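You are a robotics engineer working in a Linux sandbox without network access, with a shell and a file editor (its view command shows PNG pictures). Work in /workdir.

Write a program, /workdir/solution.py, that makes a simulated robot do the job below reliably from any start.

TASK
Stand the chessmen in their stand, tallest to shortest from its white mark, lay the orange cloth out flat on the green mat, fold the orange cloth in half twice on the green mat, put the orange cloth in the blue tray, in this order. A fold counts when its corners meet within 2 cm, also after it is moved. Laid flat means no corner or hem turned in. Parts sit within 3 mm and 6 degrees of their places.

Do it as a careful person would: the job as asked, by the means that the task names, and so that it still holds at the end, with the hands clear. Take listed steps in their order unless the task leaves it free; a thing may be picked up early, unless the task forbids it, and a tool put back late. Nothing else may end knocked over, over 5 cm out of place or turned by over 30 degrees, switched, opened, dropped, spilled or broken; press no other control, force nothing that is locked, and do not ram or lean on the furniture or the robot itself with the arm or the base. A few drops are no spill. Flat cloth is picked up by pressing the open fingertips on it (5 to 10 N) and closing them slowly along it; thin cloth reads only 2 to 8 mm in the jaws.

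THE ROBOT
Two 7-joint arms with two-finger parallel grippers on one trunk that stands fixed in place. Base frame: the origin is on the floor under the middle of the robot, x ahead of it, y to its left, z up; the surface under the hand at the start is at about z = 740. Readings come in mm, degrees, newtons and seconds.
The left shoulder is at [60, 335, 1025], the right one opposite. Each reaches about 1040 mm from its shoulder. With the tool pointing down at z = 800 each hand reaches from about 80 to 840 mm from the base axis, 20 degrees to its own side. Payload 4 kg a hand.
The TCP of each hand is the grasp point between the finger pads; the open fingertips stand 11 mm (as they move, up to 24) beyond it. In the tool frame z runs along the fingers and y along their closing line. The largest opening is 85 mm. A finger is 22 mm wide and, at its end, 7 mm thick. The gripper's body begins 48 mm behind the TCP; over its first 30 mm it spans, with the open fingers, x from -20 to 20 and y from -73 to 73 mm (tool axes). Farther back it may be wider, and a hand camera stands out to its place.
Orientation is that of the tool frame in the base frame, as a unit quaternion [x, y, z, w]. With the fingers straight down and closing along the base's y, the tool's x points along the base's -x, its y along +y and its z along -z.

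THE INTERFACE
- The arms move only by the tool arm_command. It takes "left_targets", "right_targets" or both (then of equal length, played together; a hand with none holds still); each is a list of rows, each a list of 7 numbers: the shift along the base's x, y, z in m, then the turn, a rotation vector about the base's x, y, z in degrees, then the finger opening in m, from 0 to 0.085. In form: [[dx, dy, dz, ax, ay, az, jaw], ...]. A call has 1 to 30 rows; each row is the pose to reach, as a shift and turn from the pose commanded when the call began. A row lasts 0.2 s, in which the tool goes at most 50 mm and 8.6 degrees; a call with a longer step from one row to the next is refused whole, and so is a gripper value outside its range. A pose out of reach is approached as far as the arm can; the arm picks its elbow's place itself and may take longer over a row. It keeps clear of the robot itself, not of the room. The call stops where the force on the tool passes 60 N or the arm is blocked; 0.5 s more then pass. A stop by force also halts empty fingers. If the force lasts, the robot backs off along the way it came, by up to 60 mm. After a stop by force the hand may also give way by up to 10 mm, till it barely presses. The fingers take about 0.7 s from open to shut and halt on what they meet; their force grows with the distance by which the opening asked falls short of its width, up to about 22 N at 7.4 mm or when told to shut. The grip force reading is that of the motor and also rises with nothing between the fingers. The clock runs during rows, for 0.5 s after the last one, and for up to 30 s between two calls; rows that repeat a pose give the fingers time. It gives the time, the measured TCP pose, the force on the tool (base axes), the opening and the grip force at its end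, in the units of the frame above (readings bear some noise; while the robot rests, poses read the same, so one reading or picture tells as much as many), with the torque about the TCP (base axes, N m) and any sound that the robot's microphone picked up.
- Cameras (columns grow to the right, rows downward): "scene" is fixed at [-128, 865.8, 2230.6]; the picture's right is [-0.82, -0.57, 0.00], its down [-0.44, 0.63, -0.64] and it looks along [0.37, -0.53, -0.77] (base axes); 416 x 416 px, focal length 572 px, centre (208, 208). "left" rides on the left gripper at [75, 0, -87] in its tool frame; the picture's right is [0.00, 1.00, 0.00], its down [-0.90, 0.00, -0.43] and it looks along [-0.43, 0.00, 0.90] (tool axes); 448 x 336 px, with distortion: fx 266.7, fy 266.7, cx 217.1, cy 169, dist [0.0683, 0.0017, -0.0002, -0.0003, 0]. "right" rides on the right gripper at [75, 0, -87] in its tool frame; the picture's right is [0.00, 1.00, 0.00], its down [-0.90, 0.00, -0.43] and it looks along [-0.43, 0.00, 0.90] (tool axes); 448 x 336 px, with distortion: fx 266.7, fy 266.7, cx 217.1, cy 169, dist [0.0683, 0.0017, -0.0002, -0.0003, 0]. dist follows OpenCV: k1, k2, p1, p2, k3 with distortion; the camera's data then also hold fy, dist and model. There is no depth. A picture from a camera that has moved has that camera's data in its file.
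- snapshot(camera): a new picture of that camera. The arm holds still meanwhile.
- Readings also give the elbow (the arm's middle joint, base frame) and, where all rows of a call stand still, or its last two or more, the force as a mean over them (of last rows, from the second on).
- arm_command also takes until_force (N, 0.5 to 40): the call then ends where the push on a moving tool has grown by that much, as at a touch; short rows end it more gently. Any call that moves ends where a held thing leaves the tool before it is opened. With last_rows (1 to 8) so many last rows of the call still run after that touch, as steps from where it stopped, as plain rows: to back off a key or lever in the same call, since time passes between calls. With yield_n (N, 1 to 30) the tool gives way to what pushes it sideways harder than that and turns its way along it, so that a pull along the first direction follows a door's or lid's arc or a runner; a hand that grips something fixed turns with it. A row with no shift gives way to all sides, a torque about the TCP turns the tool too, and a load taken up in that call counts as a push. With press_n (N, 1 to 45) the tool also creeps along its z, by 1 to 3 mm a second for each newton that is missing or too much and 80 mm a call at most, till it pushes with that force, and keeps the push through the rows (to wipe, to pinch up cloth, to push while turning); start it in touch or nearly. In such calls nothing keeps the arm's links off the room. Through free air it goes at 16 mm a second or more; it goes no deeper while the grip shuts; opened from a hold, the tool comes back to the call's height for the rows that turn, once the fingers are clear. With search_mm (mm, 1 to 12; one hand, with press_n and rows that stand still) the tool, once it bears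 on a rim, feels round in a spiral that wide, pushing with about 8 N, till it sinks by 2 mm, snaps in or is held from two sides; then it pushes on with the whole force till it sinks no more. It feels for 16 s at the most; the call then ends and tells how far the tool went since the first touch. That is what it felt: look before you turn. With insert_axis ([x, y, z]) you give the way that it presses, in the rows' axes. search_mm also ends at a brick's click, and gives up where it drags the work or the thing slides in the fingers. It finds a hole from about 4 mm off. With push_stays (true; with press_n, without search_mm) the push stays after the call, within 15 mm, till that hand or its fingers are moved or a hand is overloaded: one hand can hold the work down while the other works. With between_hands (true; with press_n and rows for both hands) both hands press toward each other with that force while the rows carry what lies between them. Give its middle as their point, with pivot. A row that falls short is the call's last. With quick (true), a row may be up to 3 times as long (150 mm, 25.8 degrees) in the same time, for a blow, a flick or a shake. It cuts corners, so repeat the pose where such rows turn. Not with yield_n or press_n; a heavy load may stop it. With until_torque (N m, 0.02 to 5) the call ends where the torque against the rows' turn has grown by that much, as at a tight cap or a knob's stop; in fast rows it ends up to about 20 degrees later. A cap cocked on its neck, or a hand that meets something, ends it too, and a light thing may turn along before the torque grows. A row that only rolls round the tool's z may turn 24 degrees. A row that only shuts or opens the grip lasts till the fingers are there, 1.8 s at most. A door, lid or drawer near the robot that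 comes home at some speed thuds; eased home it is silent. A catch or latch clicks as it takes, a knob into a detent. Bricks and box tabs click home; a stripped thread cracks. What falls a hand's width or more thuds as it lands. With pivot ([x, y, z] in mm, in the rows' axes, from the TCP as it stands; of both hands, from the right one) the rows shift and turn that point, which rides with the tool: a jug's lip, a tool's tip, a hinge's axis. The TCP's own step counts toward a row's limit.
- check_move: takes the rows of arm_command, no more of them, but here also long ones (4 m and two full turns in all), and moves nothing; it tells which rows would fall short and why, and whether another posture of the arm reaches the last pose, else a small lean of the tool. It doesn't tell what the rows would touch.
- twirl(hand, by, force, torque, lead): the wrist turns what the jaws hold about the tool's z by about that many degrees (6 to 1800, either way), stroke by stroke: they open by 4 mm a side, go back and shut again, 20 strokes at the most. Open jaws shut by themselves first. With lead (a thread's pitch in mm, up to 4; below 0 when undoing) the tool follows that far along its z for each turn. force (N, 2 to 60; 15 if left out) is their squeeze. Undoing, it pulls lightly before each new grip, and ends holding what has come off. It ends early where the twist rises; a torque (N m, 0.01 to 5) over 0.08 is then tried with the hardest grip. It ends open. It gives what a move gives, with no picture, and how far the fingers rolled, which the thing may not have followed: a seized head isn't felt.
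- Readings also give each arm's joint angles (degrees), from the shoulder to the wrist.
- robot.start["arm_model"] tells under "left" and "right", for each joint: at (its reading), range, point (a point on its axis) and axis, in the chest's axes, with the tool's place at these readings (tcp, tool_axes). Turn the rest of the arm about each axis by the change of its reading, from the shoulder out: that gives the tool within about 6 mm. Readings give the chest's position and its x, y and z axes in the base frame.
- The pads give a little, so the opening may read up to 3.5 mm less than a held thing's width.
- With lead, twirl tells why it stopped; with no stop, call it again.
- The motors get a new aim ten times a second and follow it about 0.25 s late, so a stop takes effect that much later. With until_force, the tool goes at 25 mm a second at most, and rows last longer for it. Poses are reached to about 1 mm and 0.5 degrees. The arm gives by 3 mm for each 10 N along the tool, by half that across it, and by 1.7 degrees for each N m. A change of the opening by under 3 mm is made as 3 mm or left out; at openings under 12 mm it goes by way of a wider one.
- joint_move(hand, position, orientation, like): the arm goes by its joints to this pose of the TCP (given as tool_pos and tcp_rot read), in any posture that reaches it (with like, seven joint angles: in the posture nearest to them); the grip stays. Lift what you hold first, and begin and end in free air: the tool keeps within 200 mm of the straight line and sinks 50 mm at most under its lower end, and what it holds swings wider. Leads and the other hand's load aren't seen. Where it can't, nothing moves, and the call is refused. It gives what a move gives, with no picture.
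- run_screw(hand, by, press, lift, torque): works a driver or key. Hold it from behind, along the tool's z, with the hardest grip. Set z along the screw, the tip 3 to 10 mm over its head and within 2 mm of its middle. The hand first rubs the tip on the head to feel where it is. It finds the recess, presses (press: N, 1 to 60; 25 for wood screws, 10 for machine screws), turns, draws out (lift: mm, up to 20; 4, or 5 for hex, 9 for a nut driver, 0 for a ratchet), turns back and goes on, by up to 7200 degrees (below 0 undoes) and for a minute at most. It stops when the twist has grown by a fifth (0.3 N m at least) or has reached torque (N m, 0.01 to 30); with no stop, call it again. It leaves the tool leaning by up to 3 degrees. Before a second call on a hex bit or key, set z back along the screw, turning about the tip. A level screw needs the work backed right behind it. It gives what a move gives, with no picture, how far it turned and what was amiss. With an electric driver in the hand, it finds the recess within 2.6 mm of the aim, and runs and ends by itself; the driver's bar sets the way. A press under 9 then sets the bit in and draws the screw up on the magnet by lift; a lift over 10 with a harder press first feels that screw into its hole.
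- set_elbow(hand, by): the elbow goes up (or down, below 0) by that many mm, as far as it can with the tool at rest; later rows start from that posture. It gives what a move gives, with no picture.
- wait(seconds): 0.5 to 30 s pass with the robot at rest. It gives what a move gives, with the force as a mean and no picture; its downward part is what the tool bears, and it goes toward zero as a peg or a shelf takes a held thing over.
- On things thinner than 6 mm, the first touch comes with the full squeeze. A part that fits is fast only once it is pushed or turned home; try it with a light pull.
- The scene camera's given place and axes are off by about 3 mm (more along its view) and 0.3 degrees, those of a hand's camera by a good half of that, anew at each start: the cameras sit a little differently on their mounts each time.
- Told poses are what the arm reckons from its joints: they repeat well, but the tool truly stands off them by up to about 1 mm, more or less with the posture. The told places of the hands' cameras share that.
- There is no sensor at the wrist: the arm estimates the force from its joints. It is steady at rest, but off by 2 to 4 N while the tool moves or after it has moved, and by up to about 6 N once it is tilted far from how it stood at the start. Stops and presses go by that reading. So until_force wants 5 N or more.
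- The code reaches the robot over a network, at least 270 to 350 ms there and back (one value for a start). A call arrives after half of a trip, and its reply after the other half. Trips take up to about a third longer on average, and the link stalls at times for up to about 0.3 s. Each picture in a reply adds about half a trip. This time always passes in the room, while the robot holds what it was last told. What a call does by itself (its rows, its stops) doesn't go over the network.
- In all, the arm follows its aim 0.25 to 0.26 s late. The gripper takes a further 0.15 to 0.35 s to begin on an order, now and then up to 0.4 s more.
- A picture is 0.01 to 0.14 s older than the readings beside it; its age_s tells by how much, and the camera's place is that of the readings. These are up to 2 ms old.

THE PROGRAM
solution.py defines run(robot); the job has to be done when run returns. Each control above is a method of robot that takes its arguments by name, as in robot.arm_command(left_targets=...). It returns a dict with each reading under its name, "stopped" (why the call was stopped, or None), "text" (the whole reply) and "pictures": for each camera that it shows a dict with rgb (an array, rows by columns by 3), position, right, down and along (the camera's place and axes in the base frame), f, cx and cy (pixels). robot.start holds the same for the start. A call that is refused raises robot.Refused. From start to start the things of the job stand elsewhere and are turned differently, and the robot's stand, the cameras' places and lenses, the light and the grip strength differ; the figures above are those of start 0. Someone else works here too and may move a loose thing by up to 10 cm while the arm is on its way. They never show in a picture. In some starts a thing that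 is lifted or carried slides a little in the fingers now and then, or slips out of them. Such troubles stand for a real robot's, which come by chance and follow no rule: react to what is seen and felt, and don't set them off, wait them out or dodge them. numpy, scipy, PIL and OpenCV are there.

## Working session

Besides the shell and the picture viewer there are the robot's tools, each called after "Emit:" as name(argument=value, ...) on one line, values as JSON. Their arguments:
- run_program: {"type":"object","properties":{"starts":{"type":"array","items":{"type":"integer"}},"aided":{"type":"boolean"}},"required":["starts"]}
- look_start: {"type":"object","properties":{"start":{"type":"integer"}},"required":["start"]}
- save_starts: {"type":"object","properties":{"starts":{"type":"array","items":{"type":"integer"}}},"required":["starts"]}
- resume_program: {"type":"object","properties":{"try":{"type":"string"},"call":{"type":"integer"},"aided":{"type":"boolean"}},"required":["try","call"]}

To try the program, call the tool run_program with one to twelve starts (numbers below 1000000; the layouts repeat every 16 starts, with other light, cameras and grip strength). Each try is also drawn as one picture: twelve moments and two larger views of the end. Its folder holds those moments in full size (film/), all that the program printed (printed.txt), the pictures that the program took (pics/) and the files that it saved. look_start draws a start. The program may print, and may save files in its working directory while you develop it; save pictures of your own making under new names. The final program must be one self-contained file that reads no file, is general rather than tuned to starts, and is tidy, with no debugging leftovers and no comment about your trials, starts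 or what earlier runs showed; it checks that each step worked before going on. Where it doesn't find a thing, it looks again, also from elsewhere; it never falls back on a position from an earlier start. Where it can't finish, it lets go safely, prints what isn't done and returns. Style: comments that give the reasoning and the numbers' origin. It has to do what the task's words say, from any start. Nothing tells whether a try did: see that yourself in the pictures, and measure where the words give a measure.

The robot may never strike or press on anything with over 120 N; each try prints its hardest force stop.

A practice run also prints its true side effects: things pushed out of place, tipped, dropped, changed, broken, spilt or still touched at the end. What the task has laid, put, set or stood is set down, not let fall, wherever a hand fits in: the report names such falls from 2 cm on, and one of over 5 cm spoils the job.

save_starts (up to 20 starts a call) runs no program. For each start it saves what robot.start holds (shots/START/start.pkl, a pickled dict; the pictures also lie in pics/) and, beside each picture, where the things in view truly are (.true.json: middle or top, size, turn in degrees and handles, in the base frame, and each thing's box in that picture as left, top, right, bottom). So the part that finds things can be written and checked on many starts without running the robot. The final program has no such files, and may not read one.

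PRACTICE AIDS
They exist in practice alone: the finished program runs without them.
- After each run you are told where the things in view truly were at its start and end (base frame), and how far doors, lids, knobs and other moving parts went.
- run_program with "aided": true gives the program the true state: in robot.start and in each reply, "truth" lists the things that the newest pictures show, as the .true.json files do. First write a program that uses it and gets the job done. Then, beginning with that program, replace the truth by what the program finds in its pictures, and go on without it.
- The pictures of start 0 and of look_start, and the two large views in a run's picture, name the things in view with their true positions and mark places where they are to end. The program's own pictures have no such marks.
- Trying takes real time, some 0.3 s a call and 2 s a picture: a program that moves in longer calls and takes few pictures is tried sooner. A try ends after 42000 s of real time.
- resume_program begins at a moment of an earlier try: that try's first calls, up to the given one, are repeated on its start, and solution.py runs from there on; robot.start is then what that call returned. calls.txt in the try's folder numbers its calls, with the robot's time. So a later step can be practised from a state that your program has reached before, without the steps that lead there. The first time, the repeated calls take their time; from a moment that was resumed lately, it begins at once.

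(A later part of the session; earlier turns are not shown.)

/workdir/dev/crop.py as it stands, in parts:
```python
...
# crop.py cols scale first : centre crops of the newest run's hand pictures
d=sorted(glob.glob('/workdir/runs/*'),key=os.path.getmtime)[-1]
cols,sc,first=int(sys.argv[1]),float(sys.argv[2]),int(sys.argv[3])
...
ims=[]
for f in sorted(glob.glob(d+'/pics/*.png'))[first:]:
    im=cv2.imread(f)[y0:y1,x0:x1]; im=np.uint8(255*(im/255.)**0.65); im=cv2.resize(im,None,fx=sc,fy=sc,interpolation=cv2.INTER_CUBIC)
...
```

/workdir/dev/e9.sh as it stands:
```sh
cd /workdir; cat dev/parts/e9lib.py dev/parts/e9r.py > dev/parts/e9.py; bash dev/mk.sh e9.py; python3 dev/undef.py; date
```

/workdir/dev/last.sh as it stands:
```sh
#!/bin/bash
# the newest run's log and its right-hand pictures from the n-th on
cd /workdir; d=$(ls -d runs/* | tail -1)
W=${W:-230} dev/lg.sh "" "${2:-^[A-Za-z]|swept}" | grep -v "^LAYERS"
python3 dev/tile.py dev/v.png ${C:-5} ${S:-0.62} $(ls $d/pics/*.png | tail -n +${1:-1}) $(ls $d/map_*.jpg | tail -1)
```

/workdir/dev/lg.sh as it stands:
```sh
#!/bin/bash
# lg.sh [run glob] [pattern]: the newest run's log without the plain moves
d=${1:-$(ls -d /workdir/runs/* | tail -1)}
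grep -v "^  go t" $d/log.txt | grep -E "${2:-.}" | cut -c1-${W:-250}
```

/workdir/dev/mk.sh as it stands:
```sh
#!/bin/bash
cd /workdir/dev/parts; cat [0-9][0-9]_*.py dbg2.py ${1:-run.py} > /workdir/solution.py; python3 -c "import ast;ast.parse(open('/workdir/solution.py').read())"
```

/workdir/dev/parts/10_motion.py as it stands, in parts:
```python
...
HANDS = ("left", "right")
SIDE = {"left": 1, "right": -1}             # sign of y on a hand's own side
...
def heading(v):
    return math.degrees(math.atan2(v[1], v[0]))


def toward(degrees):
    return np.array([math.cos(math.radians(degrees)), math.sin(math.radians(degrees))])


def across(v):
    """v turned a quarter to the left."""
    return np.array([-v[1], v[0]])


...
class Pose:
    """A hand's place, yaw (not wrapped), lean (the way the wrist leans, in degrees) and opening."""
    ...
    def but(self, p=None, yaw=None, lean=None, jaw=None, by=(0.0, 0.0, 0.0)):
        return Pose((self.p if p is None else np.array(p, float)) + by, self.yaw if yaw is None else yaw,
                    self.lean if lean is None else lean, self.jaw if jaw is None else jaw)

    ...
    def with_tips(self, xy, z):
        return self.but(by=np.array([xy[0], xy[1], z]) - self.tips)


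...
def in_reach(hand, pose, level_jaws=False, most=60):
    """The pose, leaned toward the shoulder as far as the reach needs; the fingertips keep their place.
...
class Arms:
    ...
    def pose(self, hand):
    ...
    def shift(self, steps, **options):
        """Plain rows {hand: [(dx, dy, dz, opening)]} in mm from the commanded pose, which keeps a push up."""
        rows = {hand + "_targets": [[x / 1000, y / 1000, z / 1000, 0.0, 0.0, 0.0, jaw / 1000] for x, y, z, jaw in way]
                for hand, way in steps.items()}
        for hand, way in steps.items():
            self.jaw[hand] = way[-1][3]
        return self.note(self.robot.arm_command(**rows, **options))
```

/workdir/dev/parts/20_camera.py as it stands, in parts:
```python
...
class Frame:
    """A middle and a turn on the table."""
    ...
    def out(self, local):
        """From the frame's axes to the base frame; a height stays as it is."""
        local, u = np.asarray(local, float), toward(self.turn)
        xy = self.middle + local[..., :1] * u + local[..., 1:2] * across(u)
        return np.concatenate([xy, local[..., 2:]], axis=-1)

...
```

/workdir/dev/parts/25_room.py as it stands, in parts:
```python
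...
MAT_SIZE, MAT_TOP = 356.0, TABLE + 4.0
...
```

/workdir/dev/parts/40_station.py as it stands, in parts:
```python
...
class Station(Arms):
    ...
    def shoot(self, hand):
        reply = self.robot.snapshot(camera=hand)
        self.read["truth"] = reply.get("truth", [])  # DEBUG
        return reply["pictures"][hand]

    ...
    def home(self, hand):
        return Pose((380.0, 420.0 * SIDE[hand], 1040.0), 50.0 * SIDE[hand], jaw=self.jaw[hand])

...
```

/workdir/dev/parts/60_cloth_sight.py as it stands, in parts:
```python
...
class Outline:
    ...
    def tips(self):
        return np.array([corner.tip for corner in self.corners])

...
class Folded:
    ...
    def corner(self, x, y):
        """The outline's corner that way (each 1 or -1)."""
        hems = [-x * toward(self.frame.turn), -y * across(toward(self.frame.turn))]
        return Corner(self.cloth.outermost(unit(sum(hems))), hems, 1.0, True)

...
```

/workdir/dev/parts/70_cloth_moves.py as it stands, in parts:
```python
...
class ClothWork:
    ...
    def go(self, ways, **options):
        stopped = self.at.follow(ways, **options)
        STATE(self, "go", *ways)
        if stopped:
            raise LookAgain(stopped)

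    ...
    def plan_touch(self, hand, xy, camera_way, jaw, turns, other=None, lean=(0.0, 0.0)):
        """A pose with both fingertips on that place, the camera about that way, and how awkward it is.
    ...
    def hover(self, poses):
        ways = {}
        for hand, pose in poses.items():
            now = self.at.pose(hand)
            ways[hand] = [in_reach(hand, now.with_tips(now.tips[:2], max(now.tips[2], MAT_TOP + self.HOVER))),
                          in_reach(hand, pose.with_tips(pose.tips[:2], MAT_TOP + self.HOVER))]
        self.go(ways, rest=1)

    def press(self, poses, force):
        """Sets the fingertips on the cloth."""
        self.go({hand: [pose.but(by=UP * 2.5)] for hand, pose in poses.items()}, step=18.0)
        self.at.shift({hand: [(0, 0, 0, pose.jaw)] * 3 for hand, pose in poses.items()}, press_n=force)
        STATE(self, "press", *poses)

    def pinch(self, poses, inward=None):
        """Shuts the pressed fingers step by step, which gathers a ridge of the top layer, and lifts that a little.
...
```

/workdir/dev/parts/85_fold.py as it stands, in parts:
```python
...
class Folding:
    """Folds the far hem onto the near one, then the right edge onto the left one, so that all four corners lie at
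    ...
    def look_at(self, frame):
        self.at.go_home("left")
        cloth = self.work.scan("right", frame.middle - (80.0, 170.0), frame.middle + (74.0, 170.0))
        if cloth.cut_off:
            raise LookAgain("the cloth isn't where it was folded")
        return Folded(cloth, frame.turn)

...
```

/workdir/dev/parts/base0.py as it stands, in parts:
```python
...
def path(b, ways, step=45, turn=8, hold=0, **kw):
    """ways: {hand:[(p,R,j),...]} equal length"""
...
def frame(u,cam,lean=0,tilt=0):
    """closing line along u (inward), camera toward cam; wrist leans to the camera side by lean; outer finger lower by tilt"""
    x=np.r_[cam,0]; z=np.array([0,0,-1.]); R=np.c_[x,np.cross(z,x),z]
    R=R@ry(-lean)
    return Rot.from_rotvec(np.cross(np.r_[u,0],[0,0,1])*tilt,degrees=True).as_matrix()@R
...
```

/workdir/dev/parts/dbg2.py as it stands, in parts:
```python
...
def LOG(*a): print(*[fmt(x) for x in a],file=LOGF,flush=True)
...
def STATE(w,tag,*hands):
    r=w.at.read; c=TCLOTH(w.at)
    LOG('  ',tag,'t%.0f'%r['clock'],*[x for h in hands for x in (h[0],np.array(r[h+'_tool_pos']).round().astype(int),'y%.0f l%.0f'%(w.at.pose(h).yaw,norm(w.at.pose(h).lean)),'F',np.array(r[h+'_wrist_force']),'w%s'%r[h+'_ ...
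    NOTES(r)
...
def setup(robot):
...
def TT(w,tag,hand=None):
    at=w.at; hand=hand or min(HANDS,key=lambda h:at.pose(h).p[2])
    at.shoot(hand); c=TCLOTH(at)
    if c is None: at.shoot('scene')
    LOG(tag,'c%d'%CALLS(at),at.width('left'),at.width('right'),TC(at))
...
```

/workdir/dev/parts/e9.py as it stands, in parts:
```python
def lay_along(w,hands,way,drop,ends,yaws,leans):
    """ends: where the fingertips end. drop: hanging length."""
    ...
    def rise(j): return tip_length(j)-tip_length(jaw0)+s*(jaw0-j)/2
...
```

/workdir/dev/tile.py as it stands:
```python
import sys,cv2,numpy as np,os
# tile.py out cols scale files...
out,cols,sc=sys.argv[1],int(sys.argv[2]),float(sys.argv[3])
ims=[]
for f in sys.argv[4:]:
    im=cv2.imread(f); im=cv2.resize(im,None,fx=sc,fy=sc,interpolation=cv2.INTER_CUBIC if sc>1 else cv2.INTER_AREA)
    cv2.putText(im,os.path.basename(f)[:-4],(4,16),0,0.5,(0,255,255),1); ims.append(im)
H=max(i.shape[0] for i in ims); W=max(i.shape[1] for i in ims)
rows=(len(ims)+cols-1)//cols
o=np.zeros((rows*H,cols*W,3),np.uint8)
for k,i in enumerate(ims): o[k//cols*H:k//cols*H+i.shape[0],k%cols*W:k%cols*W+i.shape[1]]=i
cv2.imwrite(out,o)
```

```bash
cd /workdir; C=4 S=0.8 dev/last.sh 6 "^[A-Z]|close|lifted|>"
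```

```text
MAP 1 scan t569 open 0.51 [[[498 -239] 0.99 F e4] [[497 60] 0.99 F e1]] | [[[501 -237 747] [497 60 745] [497 61 747] [498 -235 756]] 758.00 0.53]
PRESSED left w 45.10 lean [0. -2.4] inner [512. -199.3 2.4] outer [512.2 -244.3 0.5] F [-1.2 -0.8 7.9] T [0.22 0.07 0.06]
PRESSED right w 43.90 lean [9.6 -1.4] inner [631.1 -198. 1.4] outer [630.9 -241.9 0.4] F [-0.4 -1. 8.1] T [0.08 -0.11 0.11]
None
STAGE left w 28.30 lean [-0.2 -3. ] inner [512.5 -200.8 2.1] outer [512.6 -229. 0.7] F [-1.7 -1.6 10.4] T [0.30 0.11 0.11]
STAGE right w 28.30 lean [9.5 -2. ] inner [631.5 -202. 1.1] outer [631.4 -230.2 0.1] F [-1.2 -5.2 10. ] T [-0.01 -0.12 0.11]
None
STAGE left w 12.80 lean [-0.3 -5.4] inner [513.4 -200.3 2.1] outer [513.4 -213. 0.9] F [-1.1 -1.4 9.1] T [0.18 -0.13 0.04]
STAGE right w 12.40 lean [9.5 -4.2] inner [631.7 -201.4 1.3] outer [631.6 -213.8 0.4] F [-0.6 -4.6 10.4] T [-0.12 -0.18 -0.03]
SHUT left w 4.00 lean [-0.2 -5.6] inner [514.4 -202.1 1.8] outer [514.4 -206. 1.4] F [-0.5 1.5 9.8] T [0.12 -0.12 0.01]
SHUT right w 6.00 lean [9.4 -4.5] inner [631.7 -201.8 0.9] outer [631.7 -207.8 0.4] F [-1.1 -4.8 10.7] T [0.36 -0.07 0.01]
  lifted t608 l [512 -190 788] y0 l6 F [0.2 -0.3 -2.1] w3.6 r [634 -189 791] y-180 l11 F [0. 0.6 1.3] w6.0
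PINCHED2 c608 3.60 6.00 [[[500 -189 769] [498 59 745] [500 58 747] [504 -191 801]] top 801.00 max 250.07 pairs 4.47]
OVER2 c614 4.00 6.00 [[[500 21 760] [498 59 745] [500 58 747] [504 28 791]] top 791.00 max 38.05 pairs 8.06 [[2 -38 15] [0 0 0] [2 -1 2] [6 -31 46]]]
LET GO2 c616 44.90 45.10 [[[501 36 756] [497 59 745] [498 59 747] [500 81 745]] top 770.00 max 45.01 pairs 23.19 [[4 -23 11] [0 0 0] [1 0 2] [3 22 0]]]
MAP 2 scan t630 open 0.26 [[[499 81] 0.99 F e1] [[504 49] 0.54  e12] [[497 49] 0.26  e10]] | [[[501 36 756] [497 59 745] [498 59 747] [500 81 745]] 770.00 0.27]
```

View /workdir/dev/v.png

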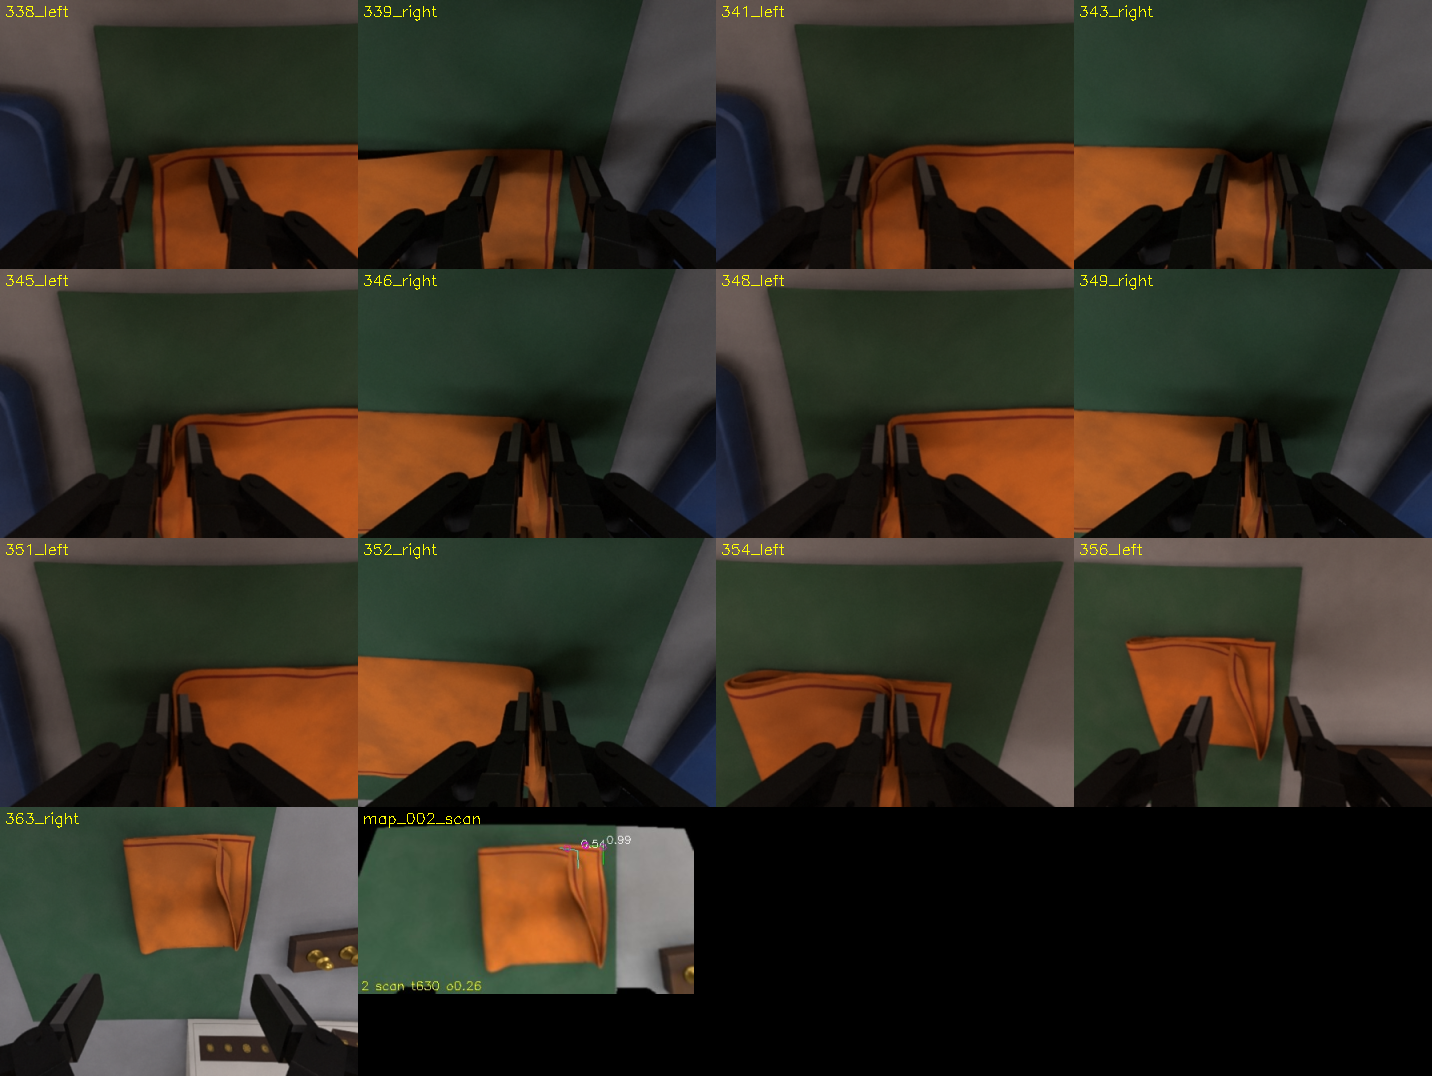

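```bash
cd /workdir; cat > dev/parts/e9r.py <<'EOF'
def run(robot):
    at,w=setup(robot); f=Folding(w)
    half=f.look_at(Frame(at.mat.out((-40.0,-7.0)),0.0))
    u=toward(half.frame.turn); v=across(u)
    c=lambda x,y:half.corner(x,y).tip
    hem,crease=(c(-1,1)+c(-1,-1))/2,(c(1,1)+c(1,-1))/2
    LOG('hem',hem,'crease',crease)
    H,cost=w.plan_touch('right',crease-u*40,v,50.0,{0:0.0},at.home('left'))
    w.hover({'right':H}); w.press({'right':H},8.0)
    lean=28.0
    L=Pose((0,0,0),heading(u),-u*lean,50.0).with_tips(hem+u*(5+11*math.cos(math.radians(lean))),MAT_TOP)
    w.go({'left':[L.but(by=(-40,120,160)),L.but(by=(-15,0,30))]},rest=1); TT(w,'BEFORE','left')
    rows=[]
    for k,j in enumerate((46,42,38)): rows+=[(*u*2*k,0,j),(*u*2*(k+1),0,j)]
    at.shift({'right':rows},press_n=8.0); STATE(w,'held','right'); TT(w,'BACK','left')
    w.press({'left':L},7.0); at.shoot('left')
    at.shift({'left':[(0,0,0,j) for j in (44,38,32,26)]},press_n=7.0); TT(w,'HALF','left')
    at.shift({'left':[(0,0,0,j) for j in (20,14,0,0,0)]},press_n=7.0); STATE(w,'pinch','left'); TT(w,'SHUT','left')
    at.shift({'left':[(0,0,z,0.0) for z in (3,3,8,8)]}); STATE(w,'lifted','left')
    at.shift({'left':[(0,0,0,12.0)]*2}); TT(w,'LOOSE','left')
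    rows=[]
    for k,j in enumerate((42,46,50)): rows+=[(*u*-2*k,0,j),(*u*-2*(k+1),0,j)]
    at.shift({'right':rows},press_n=8.0); TT(w,'FORTH','left')
    at.shift({'left':[(0,0,0,0.0)]*3}); STATE(w,'again','left'); TT(w,'AGAIN','left')
    R,cost=w.plan_touch('right',crease-u*12,u,50.0,{0:0.0})
    w.hover({'right':R}); w.pinch({'right':R}); TT(w,'PINCHED2','left'); at.shoot('right')
    poses={'left':L,'right':R}
    ends={h:poses[h].tips[:2]-v*40 for h in HANDS}
    lay_along(w,HANDS,-v,130.0,ends,{h:poses[h].yaw for h in HANDS},{h:poses[h].lean for h in HANDS})
    w.go({h:[in_reach(h,at.pose(h).but(by=(0.0,120.0*SIDE[h],80.0)))] for h in HANDS})
    f.look_at(half.frame)
EOF
bash dev/e9.sh
```

```text
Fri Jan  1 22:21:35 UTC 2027
```

Emit:
resume_program(try="063_start58", call=276, aided=true)

```text
start 58: the program crashed; ended at 656 s after 46 calls; force stops 0; side effects: none; picture: runs/073_start58/film.png
truly, at the start (base frame, mm): walnut display stand middle [637.0, 287.0, 750.0], turned -81.0 degrees; brass king middle [475.0, 137.0, 780.0], turned -68.0 degrees; brass queen middle [476.0, 380.0, 775.0], turned 122.0 degrees; brass bishop middle [550.0, 230.0, 770.0], turned -24.0 degrees; brass rook middle [550.0, 143.0, 765.0], turned 138.0 degrees; brass pawn middle [481.0, 196.0, 761.0], turned 138.0 degrees; brass pawn middle [460.0, 331.0, 761.0], turned -12.0 degrees; orange cloth middle [835.0, -335.0, 758.0], its own corners [[755.0, -291.0, 749.0], [752.0, -386.0, 751.0], [935.0, -331.0, 741.0], [875.0, -206.0, 741.0]], 35% lying open; green mat top [612.0, -80.0, 744.0], turned 90.0 degrees; blue tray top [556.0, -390.0, 744.0], turned 85.0 degrees; blue tray middle [556.0, -390.0, 752.0], turned -95.0 degrees
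truly, at the end (base frame, mm): walnut display stand middle [637.0, 288.0, 750.0], turned -82.0 degrees; brass king middle [622.0, 392.0, 792.0], turned -52.0 degrees; brass queen middle [628.0, 350.0, 787.0], turned 142.0 degrees; brass bishop middle [634.0, 309.0, 782.0], turned -4.0 degrees; brass rook middle [640.0, 267.0, 777.0], turned 157.0 degrees; brass pawn middle [646.0, 226.0, 773.0], turned 155.0 degrees; brass pawn middle [652.0, 184.0, 773.0], turned 4.0 degrees; orange cloth middle [591.0, -54.0, 756.0], its own corners [[610.0, -35.0, 756.0], [605.0, 45.0, 745.0], [492.0, -4.0, 749.0], [510.0, -1.0, 745.0]], 31% lying open; green mat top [612.0, -80.0, 744.0], turned 90.0 degrees; blue tray top [556.0, -390.0, 744.0], turned 85.0 degrees; blue tray middle [556.0, -390.0, 752.0], turned -95.0 degrees; chessmen leaflet middle [886.0, 220.0, 873.0], turned -90.0 degrees
Traceback (most recent call last):
  File "solution.py", line 2174, in run
    f.look_at(half.frame)
    ~~~~~~~~~^^^^^^^^^^^^
  File "solution.py", line 1788, in look_at
    raise LookAgain("the cloth isn't where it was folded")
<run_path>.LookAgain: the cloth isn't where it was folded
```

```bash
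cd /workdir; C=4 S=0.8 dev/last.sh 6 "^[A-Z]|held|pinch|again|lifted|>"
```

```text
MAP 1 scan t569 open 0.51 [[[498 -239] 0.99 F e4] [[497 60] 0.99 F e1]] | [[[501 -237 747] [497 60 745] [497 61 747] [498 -235 756]] 758.00 0.53]
BEFORE c581 49.90 50.90 [[[501 -237 747] [497 60 745] [497 61 747] [499 -235 756]] top 756.00 max 298.03 pairs 2.83]
  held t585 r [610 -88 768] y-90 l0 F [-4.9 1. 9.3] w38.9
BACK c585 49.90 38.90 [[[501 -237 748] [497 60 745] [499 57 747] [501 -230 757]] top 760.00 max 297.03 pairs 7.00]
HALF c592 25.90 38.40 [[[499 -234 748] [491 48 745] [491 43 747] [498 -220 756]] top 764.00 max 282.11 pairs 14.04]
  pinch t599 l [509 -91 772] y0 l29 F [1.1 1.4 8.2] w4.0
SHUT c599 4.00 38.40 [[[497 -229 749] [485 34 745] [486 31 747] [496 -215 756]] top 766.00 max 263.27 pairs 14.04]
  lifted t602 l [506 -90 772] y0 l28 F [2.5 0.2 -1.6] w2.9
LOOSE c603 11.50 38.40 [[[498 -230 750] [485 35 745] [485 32 747] [497 -217 757]] top 766.00 max 265.32 pairs 13.04]
FORTH c606 11.50 50.90 [[[498 -230 750] [485 36 745] [485 33 747] [497 -217 756]] top 768.00 max 266.32 pairs 13.04]
  again t613 l [507 -89 772] y0 l28 F [0.9 0.2 -1.5] w2.9
AGAIN c613 2.90 50.90 [[[498 -230 751] [485 36 745] [485 32 746] [496 -214 758]] top 769.00 max 266.32 pairs 16.12]
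  pinch t625 r [634 -88 770] y-180 l1 F [-2.4 -1.7 7.3] w9.6
  lifted t627 r [632 -88 793] y-180 l0 F [-0.7 1. 2.2] w2.4
PINCHED2 c627 2.90 2.40 [[[518 -235 749] [492 37 745] [493 32 747] [516 -217 756]] top 783.00 max 273.24 pairs 18.11]
UP c630 2.90 2.40 [[[580 -160 749] [566 -30 745] [499 -70 776] [507 -98 772]] top 917.00 max 130.75 pairs 95.78]
LET GO c641 30.00 30.40 [[[610 -35 756] [605 45 745] [492 -4 749] [510 -1 745]] top 790.00 max 123.17 pairs 80.16]
MAP 2 scan t655 open 0.30 [[[607 46] 0.57 F e2] [[554 -28] 0.47  e52] [[503 -54] 0.40  e51] [[653 13] 0.37  e57] [[561 -22] 0.37  e51]] | [[[610 -35 756] [605 45 745] [492 -4 749] [510 -1 745]] 790.00 0.31]
```

View /workdir/dev/v.png

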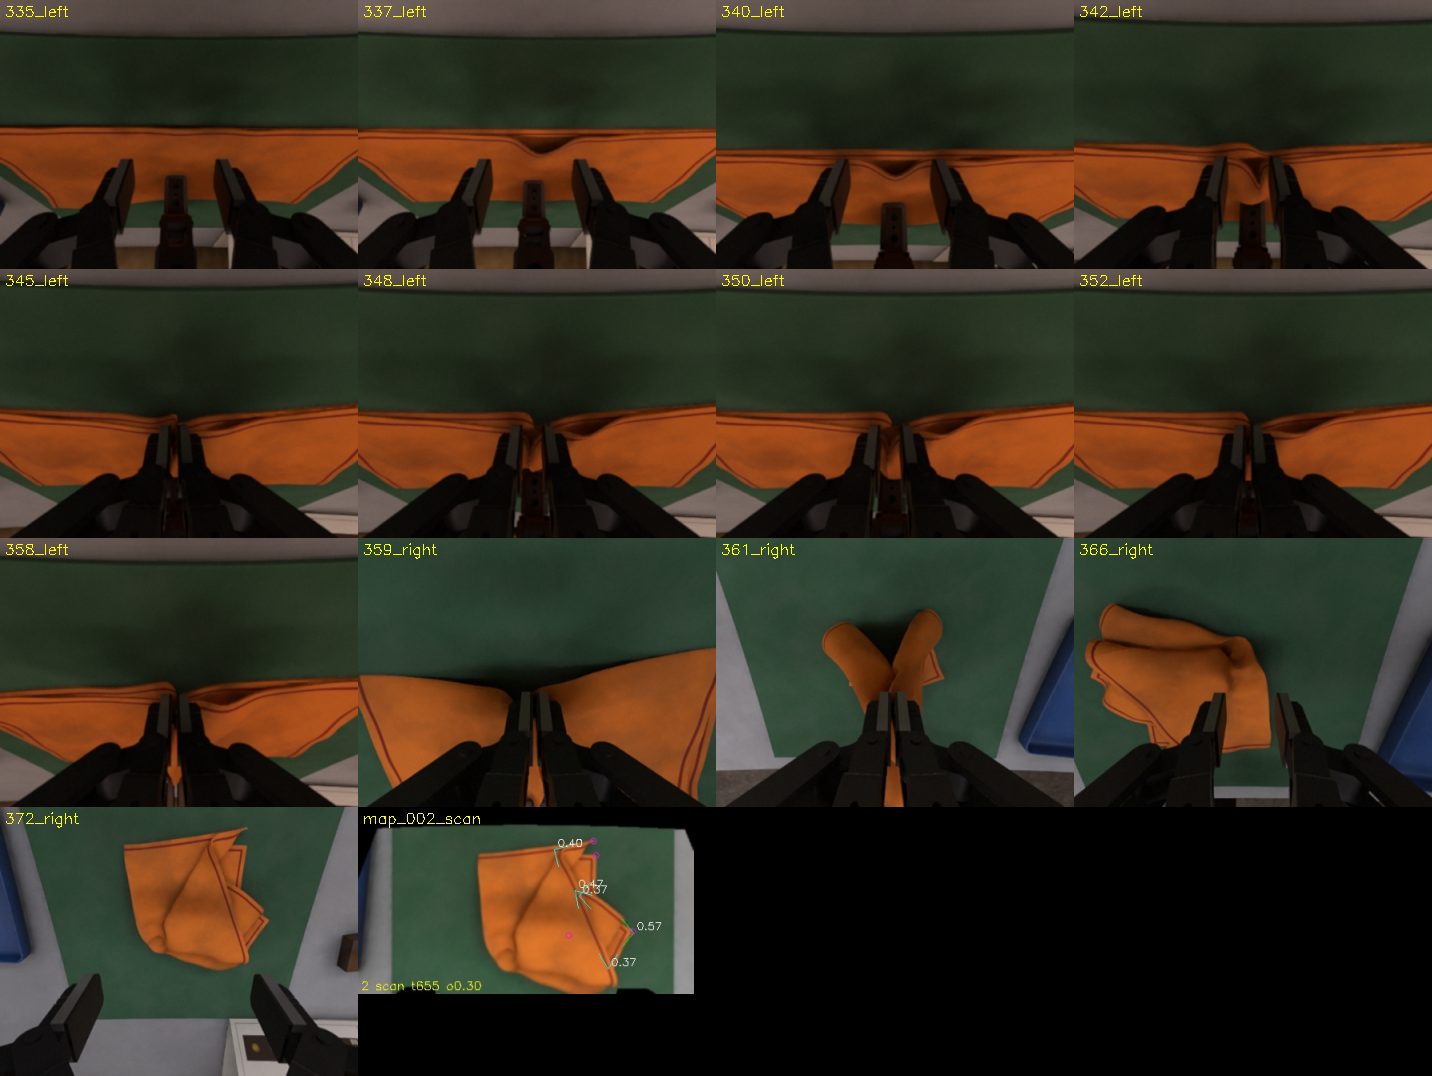

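```bash
cd /workdir; python3 - <<'EOF'
import cv2,numpy as np
ims=[]
for n in (337,340,342,345,348,352):
    im=cv2.imread('runs/073_start58/pics/%d_left.png'%n)[130:260,137:297]; im=np.uint8(255*(im/255.)**0.55)
    ims.append(cv2.resize(im,None,fx=3,fy=3,interpolation=cv2.INTER_CUBIC))
cv2.imwrite('dev/v.png',np.vstack([np.hstack(ims[:3]),np.hstack(ims[3:])]))
EOF
```

```text
(no output)
```

View /workdir/dev/v.png

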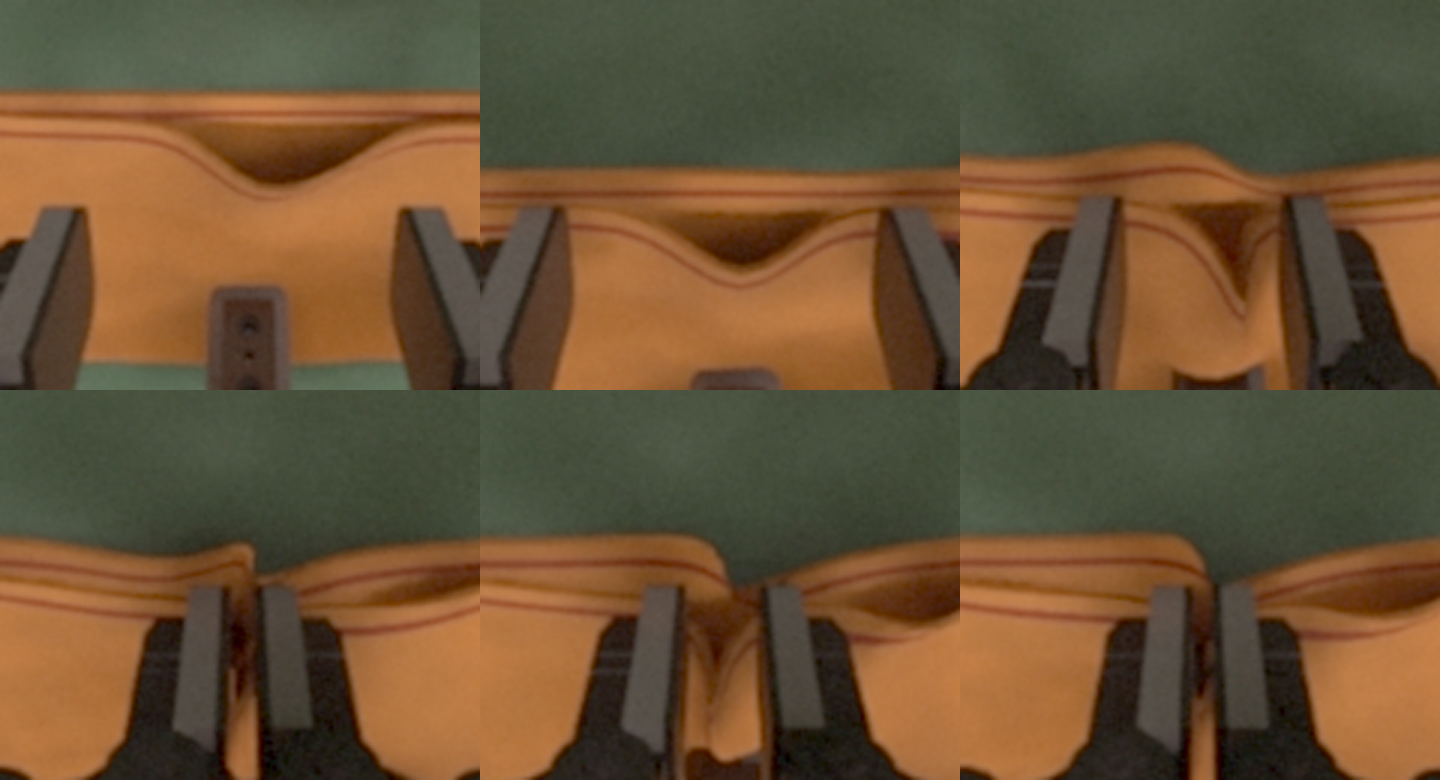

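```bash
cd /workdir; sed -i "s/hem+u\*(5+11/hem+u*(2+11/; s/enumerate((46,42,38))/enumerate((46,42,38,34))/; s/enumerate((42,46,50))/enumerate((38,42,46,50))/; s/^    f.look_at(half.frame)/    try: f.look_at(half.frame)\n    except LookAgain: pass/" dev/parts/e9r.py; bash dev/e9.sh; cat > dev/z.py <<'EOF'
import cv2,numpy as np,sys,glob,os
# z.py cols first last : zoomed finger crops of the newest run, then the last map
d=sorted(glob.glob('/workdir/runs/*'),key=os.path.getmtime)[-1]
cols,a,b=map(int,sys.argv[1:4]); ims=[]
fs=sorted(glob.glob(d+'/pics/*.png'))
for k,f in enumerate(fs[a:]):
    im=cv2.imread(f)
    im=cv2.resize(np.uint8(255*(im[125:245,137:297]/255.)**0.55),None,fx=2.2,fy=2.2,interpolation=cv2.INTER_CUBIC) if k<b else cv2.resize(im,(352,264),interpolation=cv2.INTER_AREA)
    cv2.putText(im,os.path.basename(f)[:-4],(4,16),0,0.5,(0,255,255),1); ims.append(im)
o=np.zeros(((len(ims)+cols-1)//cols*264,cols*352,3),np.uint8)
for k,i in enumerate(ims): o[k//cols*264:k//cols*264+264,k%cols*352:k%cols*352+352]=i
cv2.imwrite('/workdir/dev/v.png',o)
EOF
```

```text
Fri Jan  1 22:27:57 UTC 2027
```

Emit:
resume_program(try="063_start58", call=276, aided=true)

```text
start 58: the program ran to its end; ended at 653 s after 46 calls; force stops 0; side effects: none; picture: runs/074_start58/film.png
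truly, at the start (base frame, mm): walnut display stand middle [637.0, 287.0, 750.0], turned -81.0 degrees; brass king middle [475.0, 137.0, 780.0], turned -68.0 degrees; brass queen middle [476.0, 380.0, 775.0], turned 122.0 degrees; brass bishop middle [550.0, 230.0, 770.0], turned -24.0 degrees; brass rook middle [550.0, 143.0, 765.0], turned 138.0 degrees; brass pawn middle [481.0, 196.0, 761.0], turned 138.0 degrees; brass pawn middle [460.0, 331.0, 761.0], turned -12.0 degrees; orange cloth middle [835.0, -335.0, 758.0], its own corners [[755.0, -291.0, 749.0], [752.0, -386.0, 751.0], [935.0, -331.0, 741.0], [875.0, -206.0, 741.0]], 35% lying open; green mat top [612.0, -80.0, 744.0], turned 90.0 degrees; blue tray top [556.0, -390.0, 744.0], turned 85.0 degrees; blue tray middle [556.0, -390.0, 752.0], turned -95.0 degrees
truly, at the end (base frame, mm): walnut display stand middle [637.0, 288.0, 750.0], turned -82.0 degrees; brass king middle [622.0, 392.0, 792.0], turned -52.0 degrees; brass queen middle [628.0, 350.0, 787.0], turned 142.0 degrees; brass bishop middle [634.0, 309.0, 782.0], turned -4.0 degrees; brass rook middle [640.0, 267.0, 777.0], turned 157.0 degrees; brass pawn middle [646.0, 226.0, 773.0], turned 155.0 degrees; brass pawn middle [652.0, 184.0, 773.0], turned 4.0 degrees; orange cloth middle [569.0, -66.0, 751.0], its own corners [[487.0, -4.0, 745.0], [494.0, 2.0, 747.0], [509.0, -3.0, 750.0], [486.0, -25.0, 745.0]], 26% lying open; green mat top [612.0, -80.0, 744.0], turned 90.0 degrees; blue tray top [556.0, -390.0, 744.0], turned 85.0 degrees; blue tray middle [556.0, -390.0, 752.0], turned -95.0 degrees; chessmen leaflet middle [886.0, 220.0, 873.0], turned -90.0 degrees
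```

```bash
cd /workdir; W=150 dev/lg.sh "" "^[A-Z]|held|pinch|again|lifted|>"; python3 dev/z.py 4 6 8
```

```text
MAP 1 scan t569 open 0.51 [[[498 -239] 0.99 F e4] [[497 60] 0.99 F e0]] | [[[501 -237 747] [497 60 745] [497 61 747] [498 -235 756]] 758.00 0.53]
BEFORE c581 49.90 50.90 [[[501 -237 747] [497 60 745] [498 61 747] [499 -235 756]] top 756.00 max 298.02 pairs 2.83]
  held t586 r [612 -88 768] y-90 l0 F [-4.9 0.8 9.3] w34.8
BACK c586 49.90 34.80 [[[501 -237 748] [497 60 745] [499 55 747] [502 -227 757]] top 763.00 max 297.03 pairs 10.05]
HALF c592 27.60 34.80 [[[498 -233 748] [491 49 745] [493 44 747] [496 -216 756]] top 767.00 max 282.09 pairs 17.12]
  pinch t600 l [504 -89 770] y0 l28 F [-0.6 2.2 8.2] w6.0
SHUT c600 6.00 34.80 [[[489 -220 749] [485 39 745] [488 36 747] [487 -202 756]] top 768.00 max 259.03 pairs 18.11]
  lifted t602 l [503 -90 773] y0 l28 F [0.1 0.7 -0.8] w2.9
LOOSE c604 12.00 34.80 [[[489 -220 749] [485 39 745] [487 35 747] [488 -204 756]] top 773.00 max 259.03 pairs 16.03]
FORTH c607 12.00 51.10 [[[489 -220 749] [485 39 745] [487 36 747] [488 -205 755]] top 773.00 max 259.03 pairs 15.03]
  again t609 l [503 -90 774] y-0 l28 F [-0.3 0.4 -1.1] w3.6
AGAIN c609 3.60 51.10 [[[487 -219 748] [484 38 745] [486 35 747] [486 -197 756]] top 773.00 max 257.02 pairs 22.02]
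  pinch t621 r [634 -89 770] y-180 l0 F [-1.3 0.4 7.1] w9.6
  lifted t623 r [632 -88 795] y-180 l0 F [-0.2 -1. 0. ] w2.4
PINCHED2 c623 3.10 2.40 [[[501 -219 749] [491 39 745] [497 34 747] [500 -199 756]] top 784.00 max 258.19 pairs 20.02]
UP c626 3.10 2.40 [[[497 -88 763] [499 -76 762] [509 -69 773] [496 -98 784]] top 920.00 max 31.78 pairs 12.21 [[-2 -12 1] [0 0 0] [10 7 11] [-3 -22 22
LET GO c637 30.40 30.00 [[[487 -4 745] [494 2 747] [509 -3 750] [486 -25 745]] top 778.00 max 31.83 pairs 21.02 [[0 0 0] [7 6 2] [22 1 5] [-1 -21 0]]]
MAP 2 scan t652 open 0.26 [[[509 -3] 0.50  e0] [[493 3] 0.49  e1] [[492 1] 0.36 F e3] [[511 1] 0.18  e5]] | [[[487 -4 745] [494 2 747] [509 -3 750] [4
```

View /workdir/dev/v.png

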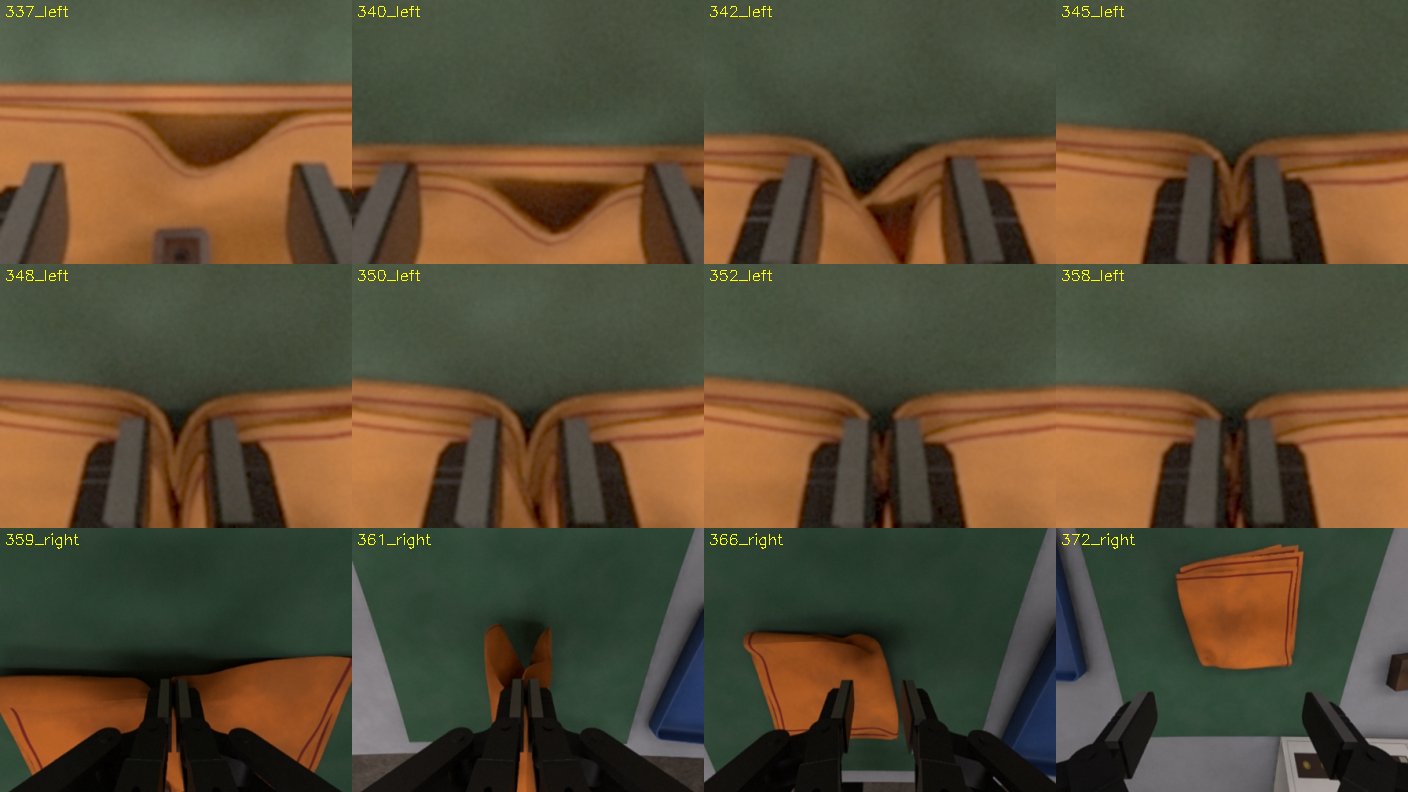

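```bash
cd /workdir; cat > dev/parts/e9r.py <<'EOF'
def run(robot):
    at,w=setup(robot); f=Folding(w)
    half=f.look_at(Frame(at.mat.out((-40.0,-7.0)),0.0))
    u=toward(half.frame.turn); v=across(u)
    c=lambda x,y:half.corner(x,y).tip
    hem,crease=(c(-1,1)+c(-1,-1))/2,(c(1,1)+c(1,-1))/2
    LOG('hem',hem,'crease',crease)
    lean=28.0
    L=Pose((0,0,0),heading(u),-u*lean,50.0).with_tips(hem+u*(0+11*math.cos(math.radians(lean))),MAT_TOP)
    w.go({'left':[L.but(by=(-40,120,160)),L.but(by=(-45,0,30))]},rest=1); TT(w,'BEFORE','left')
    for s in (12,20):
        w.go({'left':[L.but(by=(-130,60,60))]},rest=1)
        H,cost=w.plan_touch('right',hem+u*38,v,50.0,{0:0.0},at.home('left'))
        w.hover({'right':H}); w.press({'right':H},8.0)
        rows=[]
        for k,j in enumerate(range(46,49-s,-4)): rows+=[(*u*2*k,0,j),(*u*2*(k+1),0,j)]
        at.shift({'right':rows},press_n=8.0); STATE(w,'held','right'); TT(w,'BACK','right')
        w.rise('right'); w.go({'right':[at.pose('right').but(by=(100,-150,60))]})
        w.go({'left':[L.but(by=(-15,0,30))]},rest=1); TT(w,'LEFT','left')
EOF
bash dev/e9.sh
```

```text
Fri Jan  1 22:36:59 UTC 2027
```

Emit:
resume_program(try="063_start58", call=276, aided=true)

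```text
start 58: the program crashed; ended at 589 s after 15 calls; force stops 0; side effects: none; picture: runs/075_start58/film.png
truly, at the start (base frame, mm): walnut display stand middle [637.0, 287.0, 750.0], turned -81.0 degrees; brass king middle [475.0, 137.0, 780.0], turned -68.0 degrees; brass queen middle [476.0, 380.0, 775.0], turned 122.0 degrees; brass bishop middle [550.0, 230.0, 770.0], turned -24.0 degrees; brass rook middle [550.0, 143.0, 765.0], turned 138.0 degrees; brass pawn middle [481.0, 196.0, 761.0], turned 138.0 degrees; brass pawn middle [460.0, 331.0, 761.0], turned -12.0 degrees; orange cloth middle [835.0, -335.0, 758.0], its own corners [[755.0, -291.0, 749.0], [752.0, -386.0, 751.0], [935.0, -331.0, 741.0], [875.0, -206.0, 741.0]], 35% lying open; green mat top [612.0, -80.0, 744.0], turned 90.0 degrees; blue tray top [556.0, -390.0, 744.0], turned 85.0 degrees; blue tray middle [556.0, -390.0, 752.0], turned -95.0 degrees
truly, at the end (base frame, mm): walnut display stand middle [637.0, 288.0, 750.0], turned -82.0 degrees; brass king middle [622.0, 392.0, 792.0], turned -52.0 degrees; brass queen middle [628.0, 350.0, 787.0], turned 142.0 degrees; brass bishop middle [634.0, 309.0, 782.0], turned -4.0 degrees; brass rook middle [640.0, 267.0, 777.0], turned 157.0 degrees; brass pawn middle [646.0, 226.0, 773.0], turned 155.0 degrees; brass pawn middle [652.0, 184.0, 773.0], turned 4.0 degrees; orange cloth middle [568.0, -88.0, 746.0], its own corners [[501.0, -236.0, 747.0], [497.0, 59.0, 745.0], [498.0, 60.0, 747.0], [499.0, -234.0, 756.0]], 53% lying open; green mat top [612.0, -80.0, 744.0], turned 90.0 degrees; blue tray middle [556.0, -390.0, 752.0], turned -95.0 degrees
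Traceback (most recent call last):
  File "solution.py", line 2161, in run
    w.rise('right'); w.go({'right':[at.pose('right').but(by=(100,-150,60))]})
    ~~~~~~^^^^^^^^^
  File "solution.py", line 1509, in rise
    self.go({hand: [in_reach(hand, pose.with_tips(pose.tips[:2], max(pose.tips[2], MAT_TOP + self.HOVER)))]
    ~~~~~~~^^^^^^^^^^^^^^^^^^^^^^^^^^^^^^^^^^^^^^^^^^^^^^^^^^^^^^^^^^^^^^^^^^^^^^^^^^^^^^^^^^^^^^^^^^^^^^^^
  File "solution.py", line 1419, in go
    raise LookAgain(stopped)
<run_path>.LookAgain: stopped in row 3 (right hand): the held thing left the tool; the commanded pose is now the measured one
```

```bash
cd /workdir; W=150 dev/lg.sh "" "^[A-Z]|held|pinch|again|lifted|>"; python3 dev/tile.py dev/v.png 3 1.0 $(ls $(ls -d runs/* | tail -1)/pics/*.png | tail -5)
```

```text
MAP 1 scan t569 open 0.51 [[[498 -239] 0.99 F e4] [[497 60] 0.99 F e0]] | [[[501 -237 747] [497 60 745] [497 61 747] [498 -235 756]] 758.00 0.53]
BEFORE c574 49.90 85.20 [[[501 -237 747] [497 60 745] [497 61 747] [498 -235 756]] top 758.00 max 298.03 pairs 3.61]
  held t586 r [541 -88 768] y-90 l1 F [-4. 0.7 9.1] w38.4
BACK c586 50.40 38.40 [[[500 -236 747] [497 59 745] [497 59 747] [497 -232 756]] top 760.00 max 295.02 pairs 5.00]
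 > stopped in row 3 (right hand): the held thing left the tool; the commanded pose is now the measured one
```

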